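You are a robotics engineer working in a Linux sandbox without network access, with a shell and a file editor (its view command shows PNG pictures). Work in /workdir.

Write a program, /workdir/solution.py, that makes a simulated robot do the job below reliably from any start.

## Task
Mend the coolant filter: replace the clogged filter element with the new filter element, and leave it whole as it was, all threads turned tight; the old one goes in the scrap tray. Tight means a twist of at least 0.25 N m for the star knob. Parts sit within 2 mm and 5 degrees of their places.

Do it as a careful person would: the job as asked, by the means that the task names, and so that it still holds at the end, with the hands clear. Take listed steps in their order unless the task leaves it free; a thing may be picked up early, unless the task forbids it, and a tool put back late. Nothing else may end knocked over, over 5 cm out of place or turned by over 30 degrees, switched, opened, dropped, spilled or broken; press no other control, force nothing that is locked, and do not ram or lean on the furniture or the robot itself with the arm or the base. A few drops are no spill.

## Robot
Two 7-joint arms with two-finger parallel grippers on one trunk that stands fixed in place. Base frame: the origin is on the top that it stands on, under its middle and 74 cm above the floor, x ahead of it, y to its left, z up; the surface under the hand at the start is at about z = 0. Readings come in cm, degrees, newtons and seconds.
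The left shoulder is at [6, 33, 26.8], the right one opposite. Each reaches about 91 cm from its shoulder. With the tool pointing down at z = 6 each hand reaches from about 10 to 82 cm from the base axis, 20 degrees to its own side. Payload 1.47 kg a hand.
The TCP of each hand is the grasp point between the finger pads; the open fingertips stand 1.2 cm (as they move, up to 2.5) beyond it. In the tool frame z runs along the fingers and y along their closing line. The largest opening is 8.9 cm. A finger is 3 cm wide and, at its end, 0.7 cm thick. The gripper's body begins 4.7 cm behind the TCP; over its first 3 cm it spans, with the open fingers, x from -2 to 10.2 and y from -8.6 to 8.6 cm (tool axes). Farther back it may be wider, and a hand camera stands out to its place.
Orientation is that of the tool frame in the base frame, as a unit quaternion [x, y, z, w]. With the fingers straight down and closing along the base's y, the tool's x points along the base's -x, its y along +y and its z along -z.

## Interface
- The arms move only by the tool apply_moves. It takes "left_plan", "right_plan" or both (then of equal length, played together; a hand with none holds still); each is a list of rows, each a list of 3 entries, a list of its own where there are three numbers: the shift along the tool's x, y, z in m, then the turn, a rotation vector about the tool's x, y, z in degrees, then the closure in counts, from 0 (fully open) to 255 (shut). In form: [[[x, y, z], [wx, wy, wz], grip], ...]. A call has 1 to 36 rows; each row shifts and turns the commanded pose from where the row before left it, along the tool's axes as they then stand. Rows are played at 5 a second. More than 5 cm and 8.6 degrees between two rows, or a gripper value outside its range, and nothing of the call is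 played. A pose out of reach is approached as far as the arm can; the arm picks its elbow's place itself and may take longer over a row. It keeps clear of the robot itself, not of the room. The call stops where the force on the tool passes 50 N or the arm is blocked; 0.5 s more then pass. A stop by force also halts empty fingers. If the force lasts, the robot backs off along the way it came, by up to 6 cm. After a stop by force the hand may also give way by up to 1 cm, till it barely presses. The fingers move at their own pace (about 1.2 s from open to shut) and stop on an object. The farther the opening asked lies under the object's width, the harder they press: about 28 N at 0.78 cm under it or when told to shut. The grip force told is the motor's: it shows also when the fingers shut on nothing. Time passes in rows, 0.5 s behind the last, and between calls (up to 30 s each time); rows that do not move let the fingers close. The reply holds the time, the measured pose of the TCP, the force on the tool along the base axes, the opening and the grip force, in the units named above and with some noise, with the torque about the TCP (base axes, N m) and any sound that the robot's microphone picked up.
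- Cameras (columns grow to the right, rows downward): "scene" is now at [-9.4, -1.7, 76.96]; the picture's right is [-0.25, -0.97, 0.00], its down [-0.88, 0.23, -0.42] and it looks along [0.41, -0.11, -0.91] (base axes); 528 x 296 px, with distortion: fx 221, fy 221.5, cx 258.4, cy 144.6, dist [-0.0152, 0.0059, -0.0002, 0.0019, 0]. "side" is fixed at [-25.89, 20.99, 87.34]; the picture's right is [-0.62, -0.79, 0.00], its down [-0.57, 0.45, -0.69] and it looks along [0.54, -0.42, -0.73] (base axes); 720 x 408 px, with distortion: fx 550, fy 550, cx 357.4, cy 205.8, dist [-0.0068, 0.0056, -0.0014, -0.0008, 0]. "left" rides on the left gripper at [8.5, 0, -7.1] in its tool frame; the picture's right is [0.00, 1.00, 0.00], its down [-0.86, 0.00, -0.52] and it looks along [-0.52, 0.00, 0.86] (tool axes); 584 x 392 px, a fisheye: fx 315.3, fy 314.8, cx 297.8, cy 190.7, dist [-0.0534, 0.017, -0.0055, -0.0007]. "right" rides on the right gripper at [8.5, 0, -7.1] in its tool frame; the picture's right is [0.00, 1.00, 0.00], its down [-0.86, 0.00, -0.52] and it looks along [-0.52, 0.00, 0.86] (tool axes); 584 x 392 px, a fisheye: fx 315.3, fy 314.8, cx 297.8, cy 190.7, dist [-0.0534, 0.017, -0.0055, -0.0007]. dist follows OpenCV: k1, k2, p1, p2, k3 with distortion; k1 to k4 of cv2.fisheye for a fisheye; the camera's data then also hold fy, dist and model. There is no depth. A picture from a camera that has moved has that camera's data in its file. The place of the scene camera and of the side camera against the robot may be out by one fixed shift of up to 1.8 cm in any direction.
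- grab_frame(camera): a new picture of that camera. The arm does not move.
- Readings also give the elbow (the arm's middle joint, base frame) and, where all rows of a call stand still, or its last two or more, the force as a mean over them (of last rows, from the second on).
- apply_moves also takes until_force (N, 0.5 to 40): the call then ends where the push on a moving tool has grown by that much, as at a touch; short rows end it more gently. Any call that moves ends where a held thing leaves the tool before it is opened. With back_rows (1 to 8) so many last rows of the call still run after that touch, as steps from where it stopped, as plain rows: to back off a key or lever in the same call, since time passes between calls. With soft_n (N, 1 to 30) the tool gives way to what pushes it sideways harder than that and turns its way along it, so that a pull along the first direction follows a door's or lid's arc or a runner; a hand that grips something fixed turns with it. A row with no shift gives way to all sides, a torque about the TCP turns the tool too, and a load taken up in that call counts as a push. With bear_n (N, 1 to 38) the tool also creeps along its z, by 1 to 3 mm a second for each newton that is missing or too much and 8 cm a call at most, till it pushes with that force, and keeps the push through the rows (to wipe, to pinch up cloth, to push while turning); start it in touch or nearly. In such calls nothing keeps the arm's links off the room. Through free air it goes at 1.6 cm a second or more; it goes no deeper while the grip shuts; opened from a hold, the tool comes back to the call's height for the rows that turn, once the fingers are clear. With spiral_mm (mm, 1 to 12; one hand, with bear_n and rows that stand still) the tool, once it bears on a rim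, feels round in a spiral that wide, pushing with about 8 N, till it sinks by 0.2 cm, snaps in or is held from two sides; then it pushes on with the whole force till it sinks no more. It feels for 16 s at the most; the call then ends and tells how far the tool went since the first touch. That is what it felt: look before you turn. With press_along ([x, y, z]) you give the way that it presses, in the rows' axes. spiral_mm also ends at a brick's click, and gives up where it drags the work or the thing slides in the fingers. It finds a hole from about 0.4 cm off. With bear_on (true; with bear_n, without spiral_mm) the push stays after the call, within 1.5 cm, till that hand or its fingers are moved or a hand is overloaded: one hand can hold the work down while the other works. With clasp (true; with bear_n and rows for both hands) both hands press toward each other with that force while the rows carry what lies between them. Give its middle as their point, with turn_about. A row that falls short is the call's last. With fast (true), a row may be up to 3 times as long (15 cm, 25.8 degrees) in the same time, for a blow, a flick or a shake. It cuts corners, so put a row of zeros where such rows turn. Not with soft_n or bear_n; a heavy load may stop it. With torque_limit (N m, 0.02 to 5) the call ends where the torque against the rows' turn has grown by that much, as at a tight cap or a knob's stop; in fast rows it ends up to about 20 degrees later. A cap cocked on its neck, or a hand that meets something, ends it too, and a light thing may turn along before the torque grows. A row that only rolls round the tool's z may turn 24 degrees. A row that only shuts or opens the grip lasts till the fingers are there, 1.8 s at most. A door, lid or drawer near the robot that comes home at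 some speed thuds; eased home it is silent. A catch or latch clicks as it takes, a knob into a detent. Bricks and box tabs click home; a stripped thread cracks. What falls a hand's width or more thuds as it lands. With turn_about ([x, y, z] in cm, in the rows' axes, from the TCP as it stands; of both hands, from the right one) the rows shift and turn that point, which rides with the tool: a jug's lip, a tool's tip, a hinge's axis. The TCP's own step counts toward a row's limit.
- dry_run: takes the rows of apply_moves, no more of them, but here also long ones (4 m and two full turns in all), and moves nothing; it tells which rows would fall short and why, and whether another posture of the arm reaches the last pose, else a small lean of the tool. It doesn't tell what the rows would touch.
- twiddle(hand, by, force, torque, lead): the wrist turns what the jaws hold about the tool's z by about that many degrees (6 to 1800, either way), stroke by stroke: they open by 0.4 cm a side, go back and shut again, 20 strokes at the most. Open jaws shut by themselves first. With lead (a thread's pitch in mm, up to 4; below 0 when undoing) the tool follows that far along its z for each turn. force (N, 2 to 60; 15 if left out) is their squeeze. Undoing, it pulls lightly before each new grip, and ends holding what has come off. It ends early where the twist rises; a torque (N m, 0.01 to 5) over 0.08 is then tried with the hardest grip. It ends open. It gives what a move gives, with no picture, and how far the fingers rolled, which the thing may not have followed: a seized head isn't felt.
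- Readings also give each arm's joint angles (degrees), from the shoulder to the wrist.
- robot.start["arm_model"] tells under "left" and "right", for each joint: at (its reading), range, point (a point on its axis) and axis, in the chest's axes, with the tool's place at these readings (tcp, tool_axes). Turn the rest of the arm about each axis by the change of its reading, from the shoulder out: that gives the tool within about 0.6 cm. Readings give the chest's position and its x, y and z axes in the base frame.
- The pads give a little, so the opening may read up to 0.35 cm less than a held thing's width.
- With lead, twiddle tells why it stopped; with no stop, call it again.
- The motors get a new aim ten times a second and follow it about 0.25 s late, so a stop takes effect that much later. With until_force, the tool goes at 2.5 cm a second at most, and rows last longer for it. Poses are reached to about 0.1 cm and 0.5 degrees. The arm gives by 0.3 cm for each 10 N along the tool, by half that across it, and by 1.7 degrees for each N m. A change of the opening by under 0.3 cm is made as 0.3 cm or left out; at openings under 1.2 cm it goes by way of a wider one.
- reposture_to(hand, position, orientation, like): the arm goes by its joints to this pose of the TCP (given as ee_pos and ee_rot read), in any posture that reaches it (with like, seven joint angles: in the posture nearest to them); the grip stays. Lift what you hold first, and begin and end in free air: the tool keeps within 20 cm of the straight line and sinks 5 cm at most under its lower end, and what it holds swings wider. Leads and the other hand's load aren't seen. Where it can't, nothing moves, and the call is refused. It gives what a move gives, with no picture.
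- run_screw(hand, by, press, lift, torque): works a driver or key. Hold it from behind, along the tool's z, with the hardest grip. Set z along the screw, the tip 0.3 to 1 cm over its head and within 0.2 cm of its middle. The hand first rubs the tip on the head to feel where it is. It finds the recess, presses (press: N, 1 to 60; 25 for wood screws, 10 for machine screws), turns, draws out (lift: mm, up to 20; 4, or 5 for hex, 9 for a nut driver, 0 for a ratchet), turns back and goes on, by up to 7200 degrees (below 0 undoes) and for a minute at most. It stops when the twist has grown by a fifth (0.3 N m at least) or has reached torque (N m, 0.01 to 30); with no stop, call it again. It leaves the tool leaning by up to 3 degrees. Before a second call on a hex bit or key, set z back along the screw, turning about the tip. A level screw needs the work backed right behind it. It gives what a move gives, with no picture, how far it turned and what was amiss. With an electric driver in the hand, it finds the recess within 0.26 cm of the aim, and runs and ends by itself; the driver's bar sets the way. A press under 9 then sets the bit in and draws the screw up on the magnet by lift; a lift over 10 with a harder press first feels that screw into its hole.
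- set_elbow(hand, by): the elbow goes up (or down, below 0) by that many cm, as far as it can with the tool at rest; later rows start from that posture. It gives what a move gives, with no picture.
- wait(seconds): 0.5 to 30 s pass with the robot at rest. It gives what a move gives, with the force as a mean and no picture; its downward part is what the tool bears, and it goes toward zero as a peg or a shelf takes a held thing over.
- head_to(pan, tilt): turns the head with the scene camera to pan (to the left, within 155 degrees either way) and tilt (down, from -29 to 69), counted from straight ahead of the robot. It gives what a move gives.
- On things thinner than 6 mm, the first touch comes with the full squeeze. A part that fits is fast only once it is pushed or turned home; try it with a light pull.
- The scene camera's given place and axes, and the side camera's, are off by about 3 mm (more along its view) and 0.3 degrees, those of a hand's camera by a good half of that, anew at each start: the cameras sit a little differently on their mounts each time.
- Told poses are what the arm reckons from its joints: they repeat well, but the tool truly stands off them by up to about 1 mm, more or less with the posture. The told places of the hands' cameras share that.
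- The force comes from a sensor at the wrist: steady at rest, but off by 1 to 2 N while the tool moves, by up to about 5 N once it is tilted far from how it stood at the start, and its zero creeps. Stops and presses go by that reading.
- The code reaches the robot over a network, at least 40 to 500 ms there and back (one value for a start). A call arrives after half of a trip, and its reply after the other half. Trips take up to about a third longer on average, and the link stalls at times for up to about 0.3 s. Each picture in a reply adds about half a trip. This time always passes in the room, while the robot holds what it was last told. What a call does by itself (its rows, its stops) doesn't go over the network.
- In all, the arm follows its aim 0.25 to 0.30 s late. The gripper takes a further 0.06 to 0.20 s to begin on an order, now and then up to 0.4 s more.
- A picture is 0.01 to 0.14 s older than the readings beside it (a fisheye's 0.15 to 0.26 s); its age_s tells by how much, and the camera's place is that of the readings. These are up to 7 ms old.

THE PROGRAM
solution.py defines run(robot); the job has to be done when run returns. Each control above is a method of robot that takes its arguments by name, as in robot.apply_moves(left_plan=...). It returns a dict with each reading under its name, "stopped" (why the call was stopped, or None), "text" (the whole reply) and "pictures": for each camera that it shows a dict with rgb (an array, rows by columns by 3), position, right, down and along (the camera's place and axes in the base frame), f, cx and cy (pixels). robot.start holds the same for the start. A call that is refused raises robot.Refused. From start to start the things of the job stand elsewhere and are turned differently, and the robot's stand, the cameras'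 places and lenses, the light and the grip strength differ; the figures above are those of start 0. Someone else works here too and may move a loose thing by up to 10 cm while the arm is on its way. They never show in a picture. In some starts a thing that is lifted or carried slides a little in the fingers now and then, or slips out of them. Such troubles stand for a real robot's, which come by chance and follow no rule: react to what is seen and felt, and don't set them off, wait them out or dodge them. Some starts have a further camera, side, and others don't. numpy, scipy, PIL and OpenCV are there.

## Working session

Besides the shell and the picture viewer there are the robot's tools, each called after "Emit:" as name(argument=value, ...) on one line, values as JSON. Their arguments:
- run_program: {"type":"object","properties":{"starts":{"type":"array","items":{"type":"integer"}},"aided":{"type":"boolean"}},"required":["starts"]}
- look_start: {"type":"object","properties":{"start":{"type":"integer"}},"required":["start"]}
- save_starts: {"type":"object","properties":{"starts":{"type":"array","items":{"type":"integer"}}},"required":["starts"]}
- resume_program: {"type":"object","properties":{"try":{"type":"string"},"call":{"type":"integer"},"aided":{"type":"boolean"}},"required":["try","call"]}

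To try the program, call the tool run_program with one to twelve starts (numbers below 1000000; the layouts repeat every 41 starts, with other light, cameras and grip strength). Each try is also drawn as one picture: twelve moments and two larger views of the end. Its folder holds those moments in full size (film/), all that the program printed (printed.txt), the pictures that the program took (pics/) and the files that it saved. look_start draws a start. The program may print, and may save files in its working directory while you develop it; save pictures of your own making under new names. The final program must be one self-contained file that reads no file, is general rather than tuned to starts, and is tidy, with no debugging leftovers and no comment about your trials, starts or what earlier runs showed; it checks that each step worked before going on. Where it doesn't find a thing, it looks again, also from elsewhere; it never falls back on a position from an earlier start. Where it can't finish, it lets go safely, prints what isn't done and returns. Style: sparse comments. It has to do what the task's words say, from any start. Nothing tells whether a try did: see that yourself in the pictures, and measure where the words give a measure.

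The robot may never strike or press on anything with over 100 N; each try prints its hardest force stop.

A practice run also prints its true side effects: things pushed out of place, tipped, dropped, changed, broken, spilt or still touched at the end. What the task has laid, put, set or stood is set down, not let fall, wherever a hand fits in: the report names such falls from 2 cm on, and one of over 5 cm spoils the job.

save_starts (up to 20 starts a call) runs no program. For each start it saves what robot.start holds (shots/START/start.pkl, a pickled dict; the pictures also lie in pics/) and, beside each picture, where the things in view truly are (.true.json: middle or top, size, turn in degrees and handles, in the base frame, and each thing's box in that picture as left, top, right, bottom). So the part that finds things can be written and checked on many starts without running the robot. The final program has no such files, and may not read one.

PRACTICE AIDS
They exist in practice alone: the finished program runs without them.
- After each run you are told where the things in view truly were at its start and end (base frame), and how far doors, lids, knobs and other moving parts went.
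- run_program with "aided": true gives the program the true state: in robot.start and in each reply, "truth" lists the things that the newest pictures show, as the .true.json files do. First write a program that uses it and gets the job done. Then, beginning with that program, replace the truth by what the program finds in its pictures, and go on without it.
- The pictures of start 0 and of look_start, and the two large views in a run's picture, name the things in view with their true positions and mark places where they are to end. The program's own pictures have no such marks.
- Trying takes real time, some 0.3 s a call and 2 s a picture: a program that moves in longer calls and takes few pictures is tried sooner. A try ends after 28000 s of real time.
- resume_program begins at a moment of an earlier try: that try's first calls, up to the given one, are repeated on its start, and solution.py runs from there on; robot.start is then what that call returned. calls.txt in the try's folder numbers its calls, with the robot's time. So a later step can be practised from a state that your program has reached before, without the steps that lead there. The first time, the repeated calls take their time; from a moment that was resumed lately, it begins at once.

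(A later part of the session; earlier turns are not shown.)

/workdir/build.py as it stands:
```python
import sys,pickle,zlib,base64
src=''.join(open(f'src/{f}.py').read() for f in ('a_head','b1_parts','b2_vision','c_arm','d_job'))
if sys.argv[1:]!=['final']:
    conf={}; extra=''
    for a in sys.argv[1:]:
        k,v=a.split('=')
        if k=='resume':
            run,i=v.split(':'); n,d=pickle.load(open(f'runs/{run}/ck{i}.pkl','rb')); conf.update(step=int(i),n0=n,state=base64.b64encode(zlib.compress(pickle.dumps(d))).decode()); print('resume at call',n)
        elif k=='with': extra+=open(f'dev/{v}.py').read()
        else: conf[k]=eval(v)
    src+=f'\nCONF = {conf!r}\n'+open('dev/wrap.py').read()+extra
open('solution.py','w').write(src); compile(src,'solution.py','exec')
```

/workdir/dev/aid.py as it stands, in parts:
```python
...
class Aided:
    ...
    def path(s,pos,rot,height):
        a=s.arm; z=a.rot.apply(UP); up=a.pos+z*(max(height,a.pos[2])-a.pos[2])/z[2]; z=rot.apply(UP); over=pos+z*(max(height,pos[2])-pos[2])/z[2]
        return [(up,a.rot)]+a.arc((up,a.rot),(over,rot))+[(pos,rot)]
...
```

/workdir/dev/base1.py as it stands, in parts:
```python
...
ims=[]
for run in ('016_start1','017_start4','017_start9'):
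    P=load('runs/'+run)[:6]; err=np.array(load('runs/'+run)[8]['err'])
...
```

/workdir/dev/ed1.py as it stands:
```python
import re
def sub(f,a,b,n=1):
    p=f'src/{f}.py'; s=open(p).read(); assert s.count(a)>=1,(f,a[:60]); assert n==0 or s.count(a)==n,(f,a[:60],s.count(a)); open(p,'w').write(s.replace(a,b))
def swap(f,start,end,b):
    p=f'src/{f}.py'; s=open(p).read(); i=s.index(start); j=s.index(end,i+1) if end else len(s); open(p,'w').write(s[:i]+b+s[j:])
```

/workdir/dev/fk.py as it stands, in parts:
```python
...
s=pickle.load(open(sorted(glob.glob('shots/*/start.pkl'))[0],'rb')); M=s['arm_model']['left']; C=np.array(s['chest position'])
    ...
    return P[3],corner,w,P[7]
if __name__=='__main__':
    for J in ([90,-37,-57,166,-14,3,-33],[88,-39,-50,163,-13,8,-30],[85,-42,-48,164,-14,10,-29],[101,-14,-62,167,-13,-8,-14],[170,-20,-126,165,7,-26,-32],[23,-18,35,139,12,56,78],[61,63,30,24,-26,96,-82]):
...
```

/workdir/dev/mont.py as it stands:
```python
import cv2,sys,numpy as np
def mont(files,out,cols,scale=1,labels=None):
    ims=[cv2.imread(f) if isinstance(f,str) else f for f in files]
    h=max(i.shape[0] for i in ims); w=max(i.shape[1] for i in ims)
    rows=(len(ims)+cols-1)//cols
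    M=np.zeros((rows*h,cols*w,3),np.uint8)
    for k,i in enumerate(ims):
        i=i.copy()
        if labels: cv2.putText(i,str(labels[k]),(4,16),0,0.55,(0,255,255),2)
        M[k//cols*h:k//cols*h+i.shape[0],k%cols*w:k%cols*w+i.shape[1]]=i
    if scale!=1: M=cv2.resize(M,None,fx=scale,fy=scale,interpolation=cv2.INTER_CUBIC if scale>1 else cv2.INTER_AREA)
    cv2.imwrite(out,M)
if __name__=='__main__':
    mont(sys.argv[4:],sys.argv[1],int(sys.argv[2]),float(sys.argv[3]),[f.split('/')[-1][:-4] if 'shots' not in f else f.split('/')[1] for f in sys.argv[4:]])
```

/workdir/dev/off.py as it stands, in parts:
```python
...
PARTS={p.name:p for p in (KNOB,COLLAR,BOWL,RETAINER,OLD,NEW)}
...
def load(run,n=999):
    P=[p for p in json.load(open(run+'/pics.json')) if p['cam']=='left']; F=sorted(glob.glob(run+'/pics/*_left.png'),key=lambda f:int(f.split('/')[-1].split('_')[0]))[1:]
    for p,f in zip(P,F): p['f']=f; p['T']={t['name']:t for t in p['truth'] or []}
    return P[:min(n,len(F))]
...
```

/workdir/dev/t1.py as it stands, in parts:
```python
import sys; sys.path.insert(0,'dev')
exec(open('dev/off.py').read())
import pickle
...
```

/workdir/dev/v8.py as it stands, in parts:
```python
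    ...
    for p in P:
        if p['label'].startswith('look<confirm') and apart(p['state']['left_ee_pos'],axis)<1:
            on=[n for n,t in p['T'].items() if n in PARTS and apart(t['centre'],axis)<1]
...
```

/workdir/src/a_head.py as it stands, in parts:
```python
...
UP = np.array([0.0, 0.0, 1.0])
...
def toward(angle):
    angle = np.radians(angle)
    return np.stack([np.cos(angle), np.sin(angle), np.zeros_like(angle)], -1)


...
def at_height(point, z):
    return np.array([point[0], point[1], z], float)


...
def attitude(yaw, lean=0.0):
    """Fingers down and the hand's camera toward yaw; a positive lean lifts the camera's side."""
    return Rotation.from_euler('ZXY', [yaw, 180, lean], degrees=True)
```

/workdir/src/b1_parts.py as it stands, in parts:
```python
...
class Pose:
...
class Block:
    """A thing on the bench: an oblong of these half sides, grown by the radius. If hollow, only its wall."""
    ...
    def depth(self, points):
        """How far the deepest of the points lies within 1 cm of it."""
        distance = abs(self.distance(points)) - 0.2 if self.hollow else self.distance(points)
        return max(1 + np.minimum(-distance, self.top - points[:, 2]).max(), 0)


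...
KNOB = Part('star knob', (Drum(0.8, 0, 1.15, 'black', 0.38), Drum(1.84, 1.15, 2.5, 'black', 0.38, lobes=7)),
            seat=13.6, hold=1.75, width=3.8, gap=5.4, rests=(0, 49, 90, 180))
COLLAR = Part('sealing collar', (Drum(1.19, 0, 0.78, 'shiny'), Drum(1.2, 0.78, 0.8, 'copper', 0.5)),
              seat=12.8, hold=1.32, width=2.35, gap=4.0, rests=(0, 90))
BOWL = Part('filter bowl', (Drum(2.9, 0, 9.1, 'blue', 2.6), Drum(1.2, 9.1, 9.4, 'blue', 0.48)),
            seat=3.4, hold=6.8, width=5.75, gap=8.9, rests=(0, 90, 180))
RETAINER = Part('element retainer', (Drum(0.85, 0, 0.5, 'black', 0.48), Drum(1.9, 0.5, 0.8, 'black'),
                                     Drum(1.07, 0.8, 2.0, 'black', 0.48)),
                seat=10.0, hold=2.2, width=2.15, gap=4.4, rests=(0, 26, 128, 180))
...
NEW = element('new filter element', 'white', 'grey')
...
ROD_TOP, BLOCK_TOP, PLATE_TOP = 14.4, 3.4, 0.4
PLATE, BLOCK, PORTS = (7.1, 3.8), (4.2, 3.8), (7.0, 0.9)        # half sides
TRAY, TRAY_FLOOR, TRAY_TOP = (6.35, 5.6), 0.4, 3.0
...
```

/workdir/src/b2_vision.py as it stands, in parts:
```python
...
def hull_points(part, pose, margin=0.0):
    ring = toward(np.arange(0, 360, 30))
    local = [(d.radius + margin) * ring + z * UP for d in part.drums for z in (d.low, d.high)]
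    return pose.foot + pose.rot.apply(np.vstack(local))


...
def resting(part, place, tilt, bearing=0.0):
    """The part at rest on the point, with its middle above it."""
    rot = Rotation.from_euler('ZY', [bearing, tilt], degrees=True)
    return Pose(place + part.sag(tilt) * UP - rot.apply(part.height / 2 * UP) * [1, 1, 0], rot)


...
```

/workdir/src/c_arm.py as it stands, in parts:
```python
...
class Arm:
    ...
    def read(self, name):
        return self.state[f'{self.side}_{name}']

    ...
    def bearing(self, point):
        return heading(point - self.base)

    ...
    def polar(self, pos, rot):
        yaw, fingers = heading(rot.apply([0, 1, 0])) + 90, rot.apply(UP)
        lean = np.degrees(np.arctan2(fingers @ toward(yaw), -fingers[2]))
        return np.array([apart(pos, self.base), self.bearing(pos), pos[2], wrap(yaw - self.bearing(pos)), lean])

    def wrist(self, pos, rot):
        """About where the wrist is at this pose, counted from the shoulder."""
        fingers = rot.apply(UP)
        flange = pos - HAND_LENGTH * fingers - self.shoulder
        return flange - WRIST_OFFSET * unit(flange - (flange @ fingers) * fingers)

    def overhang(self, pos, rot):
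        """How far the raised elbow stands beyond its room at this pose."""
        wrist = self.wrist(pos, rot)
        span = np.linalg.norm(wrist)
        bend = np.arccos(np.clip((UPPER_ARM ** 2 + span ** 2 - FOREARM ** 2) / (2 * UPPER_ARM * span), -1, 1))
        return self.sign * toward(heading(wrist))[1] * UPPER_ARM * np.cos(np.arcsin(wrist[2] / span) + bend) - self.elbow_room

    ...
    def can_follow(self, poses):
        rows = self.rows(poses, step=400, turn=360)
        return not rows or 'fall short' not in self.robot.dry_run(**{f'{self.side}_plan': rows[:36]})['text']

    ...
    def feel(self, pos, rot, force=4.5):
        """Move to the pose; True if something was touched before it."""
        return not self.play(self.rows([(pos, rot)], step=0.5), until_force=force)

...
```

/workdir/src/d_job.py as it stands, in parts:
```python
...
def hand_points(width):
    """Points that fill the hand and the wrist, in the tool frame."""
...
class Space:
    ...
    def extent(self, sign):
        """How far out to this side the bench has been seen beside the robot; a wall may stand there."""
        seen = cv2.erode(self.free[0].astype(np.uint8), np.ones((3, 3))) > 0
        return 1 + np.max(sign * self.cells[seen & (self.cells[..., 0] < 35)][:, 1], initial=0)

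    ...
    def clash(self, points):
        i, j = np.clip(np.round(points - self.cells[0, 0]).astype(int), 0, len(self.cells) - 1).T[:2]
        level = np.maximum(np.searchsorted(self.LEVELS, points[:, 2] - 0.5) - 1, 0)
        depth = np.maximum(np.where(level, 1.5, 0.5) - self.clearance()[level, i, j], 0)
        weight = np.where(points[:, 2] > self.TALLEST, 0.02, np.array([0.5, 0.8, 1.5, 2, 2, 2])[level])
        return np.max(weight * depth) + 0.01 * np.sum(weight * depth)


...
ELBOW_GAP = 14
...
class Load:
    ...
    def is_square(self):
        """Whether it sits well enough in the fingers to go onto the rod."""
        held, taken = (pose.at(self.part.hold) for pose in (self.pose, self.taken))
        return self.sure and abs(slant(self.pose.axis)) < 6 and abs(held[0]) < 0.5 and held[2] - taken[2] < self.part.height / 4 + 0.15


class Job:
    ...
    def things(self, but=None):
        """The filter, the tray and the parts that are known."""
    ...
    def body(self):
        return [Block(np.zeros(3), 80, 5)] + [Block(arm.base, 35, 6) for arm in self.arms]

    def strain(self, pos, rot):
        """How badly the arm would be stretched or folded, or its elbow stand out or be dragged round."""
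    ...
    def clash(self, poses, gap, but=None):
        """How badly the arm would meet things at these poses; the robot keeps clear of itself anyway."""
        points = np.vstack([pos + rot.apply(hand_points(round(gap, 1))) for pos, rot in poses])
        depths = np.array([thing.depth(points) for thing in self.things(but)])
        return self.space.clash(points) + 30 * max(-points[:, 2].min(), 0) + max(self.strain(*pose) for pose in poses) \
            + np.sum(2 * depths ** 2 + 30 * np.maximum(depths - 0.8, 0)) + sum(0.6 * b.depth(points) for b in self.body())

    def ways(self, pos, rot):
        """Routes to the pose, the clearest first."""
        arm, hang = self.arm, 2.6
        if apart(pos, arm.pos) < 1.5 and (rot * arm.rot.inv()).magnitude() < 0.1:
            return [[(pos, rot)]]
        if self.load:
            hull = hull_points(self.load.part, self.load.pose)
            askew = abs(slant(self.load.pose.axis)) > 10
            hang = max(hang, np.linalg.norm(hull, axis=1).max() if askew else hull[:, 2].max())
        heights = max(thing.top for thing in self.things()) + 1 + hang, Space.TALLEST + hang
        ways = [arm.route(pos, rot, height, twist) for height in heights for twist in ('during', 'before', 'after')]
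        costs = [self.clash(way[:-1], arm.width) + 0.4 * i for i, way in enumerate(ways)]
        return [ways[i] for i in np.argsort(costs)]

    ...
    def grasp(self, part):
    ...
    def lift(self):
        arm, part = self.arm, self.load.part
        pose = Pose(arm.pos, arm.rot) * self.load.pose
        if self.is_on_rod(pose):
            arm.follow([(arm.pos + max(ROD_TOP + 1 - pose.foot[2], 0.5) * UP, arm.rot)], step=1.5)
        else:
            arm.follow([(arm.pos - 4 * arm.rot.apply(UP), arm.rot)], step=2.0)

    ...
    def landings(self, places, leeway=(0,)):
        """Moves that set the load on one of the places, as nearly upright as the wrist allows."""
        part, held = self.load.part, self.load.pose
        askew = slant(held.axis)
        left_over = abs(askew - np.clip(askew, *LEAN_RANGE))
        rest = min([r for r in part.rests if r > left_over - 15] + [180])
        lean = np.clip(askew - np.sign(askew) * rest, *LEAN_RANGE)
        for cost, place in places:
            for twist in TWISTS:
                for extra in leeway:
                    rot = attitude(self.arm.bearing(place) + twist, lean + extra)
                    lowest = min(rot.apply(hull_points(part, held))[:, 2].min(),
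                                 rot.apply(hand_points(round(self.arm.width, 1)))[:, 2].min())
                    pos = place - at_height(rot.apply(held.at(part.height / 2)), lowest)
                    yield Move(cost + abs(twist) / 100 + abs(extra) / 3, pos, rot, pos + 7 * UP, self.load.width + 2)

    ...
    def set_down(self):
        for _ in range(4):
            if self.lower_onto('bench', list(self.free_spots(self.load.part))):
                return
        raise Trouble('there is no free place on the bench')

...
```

```bash
cd /workdir; cat > /tmp/e.py <<'E'
exec(open('dev/ed1.py').read())
sub('d_job','self.clash(way[:-1], arm.width)','self.clash(way[:-1] or way, arm.width)')
E
python3 /tmp/e.py; cat > dev/sim.py <<'E'
import sys; sys.path.insert(0,'dev')
exec(open('dev/off.py').read())
import pickle
from fk import s as S
class Fake:
    class Refused(Exception): pass
    def __init__(s): s.start=dict(S); s.st=dict(S); s.n=0; s.worst=-99; s.job=None
    def out(s):
        a=s.job.arms[0]; pos,rot=np.array(s.st['left_ee_pos']),Rotation.from_quat(s.st['left_ee_rot'])
        s.st['left_elbow']=a.shoulder+[0,0,29]; s.st.update(stopped=None,text=''); return dict(s.st)
    def apply_moves(s,left_plan,**k):
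        assert 0<len(left_plan)<=36; s.n+=1; pos,rot=np.array(s.st['left_ee_pos'],float),Rotation.from_quat(s.st['left_ee_rot']); a=s.job.arm
        for sh,tu,g in left_plan:
            assert np.linalg.norm(sh)<=.05 and np.linalg.norm(tu)<=24
            pos=pos+rot.apply(np.array(sh)*100); rot=rot*Rotation.from_rotvec(tu,degrees=True); s.worst=max(s.worst,a.overhang(pos,rot))
        s.st.update(left_ee_pos=pos,left_ee_rot=rot.as_quat(),left_gripper_width=8.9-g*.0349 if g<255 else s.w); o=s.out()
        if 'until_force' in k and s.job.load: o['stopped']='force'; o['left_ee_pos']=s.st['left_ee_pos']=pos+1.2*UP
        return o
    def dry_run(s,left_plan):
        pos,rot=np.array(s.st['left_ee_pos'],float),Rotation.from_quat(s.st['left_ee_rot']); assert len(left_plan)<=36
        for sh,tu,g in left_plan:
            pos=pos+rot.apply(np.array(sh)*100); rot=rot*Rotation.from_rotvec(tu,degrees=True)
            if not 17<np.linalg.norm(s.job.arm.wrist(pos,rot))<64.5: return dict(text='fall short')
        return dict(text='')
    def set_elbow(s,**k): return s.out()
    def reposture_to(s,position,orientation,**k): s.st.update(left_ee_pos=position,left_ee_rot=orientation); return s.out()
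class V:
    def plan_view(s,c,d): return np.ones(d.shape[:2]),np.ones(d.shape[:2])
def note_load(j,part,pose,gap):
    j.in_hand=lambda p,v,g:(g,1); j.look=lambda:None; _nl(j,part,pose,gap)
_nl=Job.note_load; Job.note_load=note_load; Job.confirm=lambda j,p:True; Job.check_load=lambda j:V()
_ch=Job.choose
def ch(j,moves,*a,**k):
    m=_ch(j,moves,*a,**k)
    if m: j.robot.w=m.width or j.robot.w; j.log.append(f"{'put' if j.load else 'GET'} {m.cost:.0f} r{j.arm.polar(m.pos,m.rot)[0]:.0f} t{j.arm.polar(m.pos,m.rot)[3]:.0f} l{j.arm.polar(m.pos,m.rot)[4]:.0f}")
    return m
Job.choose=ch
def make(run):
    r=Fake(); j=r.job=Job(r); d=pickle.load(open(f'runs/{run}/ck4.pkl','rb'))[1]; j.arm=j.arms[0]; j.axis=d['rest']['axis']; j.space.free=d['free']
    j.where={PARTS[n]:Pose(f,Rotation.from_quat(q)) for n,(f,q) in d['where'].items()}; j.tray=Block(d['rest']['tray'],3,0,TRAY,90,True)
    j.base=[Block(j.axis,top,0,half,90) for top,half in ((PLATE_TOP,PLATE),(BLOCK_TOP,BLOCK),(2.9,PORTS))]
    j.arm.elbow_room=max(j.space.extent(1)-33-ELBOW_GAP,0); j.arm.state=r.reposture_to(at_height(j.axis,25),attitude(j.arm.bearing(j.axis)).as_quat()); j.log=[]; return r,j
if __name__=='__main__':
    rng=np.random.default_rng(int(sys.argv[1]))
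    for run in ('017_start9','017_start36','017_start28'):
        for k in range(10):
            r,j=make(run); part=[KNOB,COLLAR,BOWL,RETAINER,NEW][k%5]; tilt=rng.choice(part.rests[1:] if part is not COLLAR else [0])
            for _ in range(999):
                place=j.axis+rng.uniform(5,8 if k<5 else 30)*toward(rng.uniform(0,360)); pose=resting(part,place,tilt,rng.uniform(0,360)); h=hull_points(part,pose)
                if all(b.depth(h)<1 for b in j.things(part)+j.body()) and place[0]>0: break
            j.where[part]=pose; t=time.time()
            try:
                for n in range(4):
                    j.grasp(part); j.lift()
                    if j.load.is_square(): break
                    j.set_down()
            except Trouble as e: j.log.append(str(e))
            print(run[9:],part.name.split()[-1][:4],tilt,(place-j.axis)[:2].round(),'|',' ; '.join(j.log),'| over',round(r.worst),'calls',r.n,f'{time.time()-t:.0f}s')
E
python3 dev/sim.py 0
```

```text
9 knob 180 [ 6. -4.] | GET 52 r55 t30 l-15 ; put 9 r50 t46 l-15 ; GET 47 r50 t60 l-30 ; put 12 r48 t0 l60 ; GET 13 r50 t0 l-32 ; put 12 r49 t0 l58 ; GET 0 r50 t0 l0 | over -2 calls 64 8s
9 coll 0 [-7. -2.] | GET 21 r48 t-75 l-15 ; put 5 r43 t0 l-15 ; GET 0 r42 t0 l0 | over -4 calls 20 4sTraceback (most recent call last):
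  File "/workdir/dev/sim.py", line 54, in <module>
    j.grasp(part); j.lift()
    ~~~~~~~^^^^^^
  File "<string>", line 438, in grasp
  File "<string>", line 362, in seek
  File "<string>", line 304, in candidates
  File "<string>", line 334, in search
  File "<string>", line 305, in spots_like
AttributeError: 'NoneType' object has no attribute 'plan_view'
```

```bash
cd /workdir; sed -i 's/^_ch=Job.choose/Job.seek=lambda j,p:j.unsure.discard(p)\n_ch=Job.choose/' dev/sim.py; python3 dev/sim.py 0 | cut -c1-200
```

```text
9 knob 180 [ 6. -4.] | GET 52 r55 t30 l-15 ; put 9 r50 t46 l-15 ; GET 47 r50 t60 l-30 ; put 12 r48 t0 l60 ; GET 13 r50 t0 l-32 ; put 12 r49 t0 l58 ; GET 0 r50 t0 l0 | over -2 calls 64 9s
9 coll 0 [-7. -2.] | GET 21 r48 t-75 l-15 ; put 5 r43 t0 l-15 ; GET 0 r42 t0 l0 | over -4 calls 20 5s
9 bowl 180 [7. 0.] | GET 51 r54 t15 l-15 ; put 10 r55 t-90 l-15 ; GET 48 r55 t-74 l-30 ; put 14 r45 t0 l60 ; GET 12 r48 t0 l-20 ; put 12 r47 t0 l60 ; GET 2 r48 t-90 l-0 | over 0 calls 69 7s
9 reta 128 [ 8. -1.] | GET 66 r54 t-77 l0 ; put 9 r50 t-46 l1 ; GET 27 r50 t-45 l-32 ; put 12 r49 t0 l60 ; GET 5 r51 t0 l-26 | over -2 calls 41 4s
9 elem 90 [ 8. -3.] | GET 31 r56 t42 l-0 ; put 4 r55 t0 l0 ; GET 13 r54 t0 l45 ; put 4 r54 t0 l45 ; GET 13 r54 t0 l45 ; put 4 r54 t0 l45 ; GET 13 r54 t0 l45 ; put 4 r54 t0 l45 | over -7 calls 62 6s
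9 knob 49 [-24.   0.] | GET 9 r43 t-79 l0 ; put 11 r49 t0 l49 ; GET 0 r50 t0 l0 | over -4 calls 24 3s
9 coll 0 [-21.  13.] | GET 7 r31 t45 l-15 ; put 5 r42 t0 l-15 ; GET 0 r42 t0 l0 | over 0 calls 25 5s
9 bowl 180 [21. 19.] | GET 49 r51 t135 l-30 ; put 14 r45 t0 l60 ; GET 12 r48 t0 l-20 ; put 12 r47 t0 l60 ; GET 2 r48 t-90 l-0 | over 0 calls 60 4s
9 reta 180 [28. -6.] | GET 92 r70 t45 l60 ; put 9 r51 t44 l8 ; GET 29 r50 t-135 l-32 ; put 12 r49 t0 l60 ; GET 5 r51 t0 l-26 | over -2 calls 50 5s
9 elem 90 [26. -3.] | GET 99 r67 t10 l60 ; put 7 r54 t15 l60 ; GET 12 r55 t15 l-20 ; put 5 r54 t0 l60 ; GET 0 r55 t0 l0 | over -5 calls 52 4s
36 knob 90 [ 6. -5.] | GET 34 r43 t-1 l-20 ; put 10 r54 t-0 l60 ; GET 0 r55 t-0 l0 | over -5 calls 26 3s
36 coll 0 [-5. -5.] | GET 6 r39 t76 l0 ; put 5 r48 t0 l0 ; GET 0 r49 t0 l0 | over -5 calls 16 4s
36 bowl 90 [4. 6.] | GET 105 r32 t2 l15 ; put 8 r50 t0 l15 ; GET 13 r49 t0 l60 ; put 11 r50 t-45 l-30 ; GET 1 r50 t-90 l0 | over -1 calls 43 5s
36 reta 180 [-6. -3.] | GET 56 r37 t-90 l-30 ; put 6 r47 t15 l22 ; GET 23 r49 t15 l-32 ; put 11 r53 t-0 l60 ; GET 3 r56 t-0 l-26 | over -5 calls 47 5s
36 elem 90 [-7. -3.] | GET 27 r37 t65 l0 ; put 5 r49 t0 l-0 ; GET 8 r49 t0 l-32 ; put 8 r54 t-0 l58 ; GET 0 r55 t-0 l0 | over -5 calls 38 3s
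36 knob 180 [24. -3.] | GET 75 r53 t-121 l-15 ; put 5 r48 t0 l-15 ; GET 44 r49 t0 l-30 ; put 15 r53 t-0 l60 ; GET 13 r55 t-0 l-20 ; put 10 r54 t-0 l60 ; GET 0 r55 t-0 l0 | over -5 calls 62 8s
36 coll 0 [ 5. 12.] | GET 2 r28 t-15 l-0 | over -1 calls 7 1s
36 bowl 180 [-7.  0.] | GET 50 r35 t136 l60 ; put 12 r55 t0 l-30 ; GET 13 r52 t0 l45 ; put 9 r49 t0 l45 ; GET 13 r49 t0 l60 ; put 11 r50 t-45 l-30 ; GET 1 r50 t-90 l0 | over -6 calls 71 6s
36 reta 26 [-7.  6.] | GET 13 r28 t101 l-0 ; put 7 r48 t15 l26 ; GET 0 r49 t0 l0 | over 0 calls 26 3s
36 elem 90 [20. 12.] | GET 20 r39 t157 l-32 ; put 8 r54 t-0 l58 ; GET 0 r55 t0 l0 | over -5 calls 28 3s
28 knob 180 [ 6. -0.] | GET 61 r46 t60 l-15 ; put 7 r53 t0 l-15 ; GET 50 r52 t-45 l-30 ; put 16 r47 t0 l60 ; GET 12 r48 t0 l-20 ; put 15 r49 t-15 l60 ; GET 0 r50 t30 l0 | over -6 calls 63 9s
28 coll 0 [-6. -4.] | GET 16 r45 t-60 l-15 ; put 5 r43 t-15 l-15 ; GET 0 r43 t-15 l0 | over -7 calls 20 5s
28 bowl 180 [7. 3.] | GET 49 r43 t119 l-30 ; put 9 r52 t0 l60 ; GET 12 r55 t0 l-20 ; put 5 r54 t0 l60 ; GET 0 r55 t-0 l0 | over -5 calls 48 4s
28 reta 26 [ 6. -0.] | GET 65 r47 t-3 l-26 | over -7 calls 8 1s
28 elem 90 [ 8. -1.] | GET 27 r48 t-105 l-20 ; put 15 r47 t0 l60 ; GET 0 r48 t0 l0 | over -6 calls 27 3s
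28 knob 90 [ 20. -12.] | GET 15 r64 t-136 l-32 ; put 15 r49 t-15 l58 ; GET 0 r50 t30 l0 | over -6 calls 28 4s
28 coll 0 [ -8. -25.] | GET 2 r65 t-45 l-0 | over -7 calls 6 2s
28 bowl 90 [16. 11.] | GET 17 r44 t-0 l45 ; put 5 r55 t0 l-30 ; GET 0 r55 t0 l0 | over -1 calls 25 2s
28 reta 180 [-7.  1.] | GET 63 r39 t-134 l-0 ; put 11 r48 t-15 l52 ; GET 34 r48 t-15 l-32 ; put 16 r47 t0 l60 ; GET 2 r49 t0 l-26 | over -2 calls 50 5s
28 elem 90 [-24. -14.] | GET 14 r52 t110 l-32 ; put 10 r47 t-15 l58 ; GET 1 r48 t-90 l-0 | over -5 calls 28 3s
```

```bash
cd /workdir; sed -i 's/r > left_over - 15/r > left_over - 17/' src/d_job.py; python3 - <<'E'
s=open('dev/sim.py').read()
s=s.replace("    return m\nJob.choose","""    if m and not j.load:
        pts=np.vstack([p+m.rot.apply(hand_points(round(m.gap,1))) for p in (m.pos,m.hover)]); dd=[(round(t.depth(pts),1),round(t.top)) for t in j.things(a[0])+j.body() if t.depth(pts)>.8]
        sp=j.space.clash(pts); st=max(j.strain(m.pos,m.rot),j.strain(m.hover,m.rot))
        if dd or sp>3 or st>4: j.log[-1]+=f' <{dd} sp{sp:.0f} st{st:.0f}>'.replace('np.float64','')
    return m\nJob.choose""")
open('dev/sim.py','w').write(s)
E
python3 dev/sim.py 0 | grep "<" | cut -c1-200
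```

```text
9 knob 180 [ 6. -4.] | GET 52 r55 t30 l-15 ; put 12 r49 t0 l60 ; GET 13 r50 t0 l-32 <[((6.0), 35)] sp1 st0> ; put 12 r49 t0 l58 ; GET 0 r50 t0 l0 | over -2 calls 48 6s
9 coll 0 [-7. -2.] | GET 21 r48 t-75 l-15 <[((1.0), 3)] sp1 st1> ; put 5 r43 t0 l-15 ; GET 0 r42 t0 l0 | over -4 calls 20 5s
9 bowl 180 [7. 0.] | GET 51 r54 t15 l-15 ; put 12 r45 t0 l60 ; GET 25 r48 t0 l-0 <[] sp6 st0> ; put 12 r48 t0 l-0 ; GET 12 r48 t0 l-20 ; put 12 r47 t0 l60 ; GET 2 r48 t-90 l-0 | over 0 calls 65 6s
9 reta 128 [ 8. -1.] | GET 66 r54 t-77 l0 <[((1.3), 3), ((0.9), 10)] sp0 st0> ; put 9 r50 t-46 l1 ; GET 27 r50 t-45 l-32 <[((5.1), 35)] sp0 st1> ; put 12 r49 t0 l60 ; GET 5 r51 t0 l-26 <[((5.8), 35)] 
9 elem 90 [ 8. -3.] | GET 31 r56 t42 l-0 <[((0.8), 12)] sp0 st0> ; put 4 r55 t0 l0 ; GET 13 r54 t0 l45 ; put 4 r55 t0 l-30 ; GET 0 r55 t0 l0 | over -7 calls 36 4s
9 knob 49 [-24.   0.] | GET 9 r43 t-79 l0 <[((3.1), 80)] sp0 st0> ; put 11 r49 t0 l49 ; GET 0 r50 t0 l0 | over -4 calls 24 4s
9 coll 0 [-21.  13.] | GET 7 r31 t45 l-15 <[((2.5), 80)] sp0 st1> ; put 5 r42 t0 l-15 ; GET 0 r42 t0 l0 | over 0 calls 25 5s
9 reta 180 [28. -6.] | GET 92 r70 t45 l60 <[] sp39 st9> ; put 9 r51 t44 l8 ; GET 29 r50 t-135 l-32 <[((3.5), 80)] sp0 st3> ; put 12 r49 t0 l60 ; GET 5 r51 t0 l-26 <[((5.8), 35)] sp1 st0> | over -2 cal
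9 elem 90 [26. -3.] | GET 99 r67 t10 l60 <[] sp47 st0> ; put 7 r54 t15 l60 ; GET 12 r55 t15 l-20 ; put 5 r54 t0 l60 ; GET 0 r55 t0 l0 | over -5 calls 52 4s
36 knob 90 [ 6. -5.] | GET 34 r43 t-1 l-20 <[((0.8), 3), ((1.2), 9)] sp2 st0> ; put 10 r54 t-0 l60 ; GET 0 r55 t-0 l0 | over -5 calls 26 4s
36 bowl 90 [4. 6.] | GET 105 r32 t2 l15 <[((1.7), 3), ((1.2), 3), ((1.2), 10), ((0.9), 12)] sp2 st3> ; put 8 r50 t0 l15 ; GET 13 r49 t0 l60 <[((0.9), 4)] sp0 st2> ; put 11 r50 t-45 l-30 ; GET 1 r50 t-
36 reta 180 [-6. -3.] | GET 56 r37 t-90 l-30 <[((0.8), 3), ((5.1), 80)] sp1 st4> ; put 6 r47 t15 l22 ; GET 23 r49 t15 l-32 ; put 11 r53 t-0 l60 ; GET 3 r56 t-0 l-26 <[((3.0), 35)] sp0 st1> | over -5 c
36 knob 180 [24. -3.] | GET 75 r53 t-121 l-15 <[((1.0), 9)] sp17 st1> ; put 14 r53 t-0 l60 ; GET 13 r55 t-0 l-20 <[((1.7), 35)] sp1 st0> ; put 10 r54 t-0 l60 ; GET 0 r55 t-0 l0 | over -5 calls 46 6s
36 bowl 180 [-7.  0.] | GET 50 r35 t136 l60 <[((3.7), 80)] sp0 st2> ; put 12 r55 t0 l-30 ; GET 13 r52 t0 l45 ; put 11 r50 t-45 l-30 ; GET 1 r50 t-90 l0 | over -6 calls 47 5s
36 elem 90 [20. 12.] | GET 20 r39 t157 l-32 <[] sp0 st4> ; put 8 r54 t-0 l58 ; GET 0 r55 t0 l0 | over -5 calls 28 3s
28 knob 180 [ 6. -0.] | GET 61 r46 t60 l-15 <[] sp5 st1> ; put 15 r49 t-15 l60 ; GET 13 r50 t-15 l-32 <[((5.9), 35)] sp1 st0> ; put 15 r49 t-15 l58 ; GET 0 r50 t30 l0 | over -7 calls 48 7s
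28 coll 0 [-6. -4.] | GET 16 r45 t-60 l-15 <[((0.8), 9)] sp1 st1> ; put 5 r43 t-15 l-15 ; GET 0 r43 t-15 l0 | over -7 calls 20 4s
28 reta 26 [ 6. -0.] | GET 65 r47 t-3 l-26 <[((2.3), 3)] sp2 st0> | over -7 calls 8 1s
28 coll 0 [ -8. -25.] | GET 2 r65 t-45 l-0 <[((1.9), 35)] sp0 st0> | over -7 calls 6 2s
28 reta 180 [-7.  1.] | GET 63 r39 t-134 l-0 ; put 11 r48 t-15 l52 ; GET 34 r48 t-15 l-32 <[] sp11 st0> ; put 16 r47 t0 l60 ; GET 2 r49 t0 l-26 | over -2 calls 50 5s
28 elem 90 [-24. -14.] | GET 14 r52 t110 l-32 <[((0.9), 35)] sp0 st4> ; put 10 r47 t-15 l58 ; GET 1 r48 t-90 l-0 | over -5 calls 28 3s
```

```bash
cd /workdir; python3 build.py cap=3000 with=inj drops=4 seed=2
```

```text
(no output)
```

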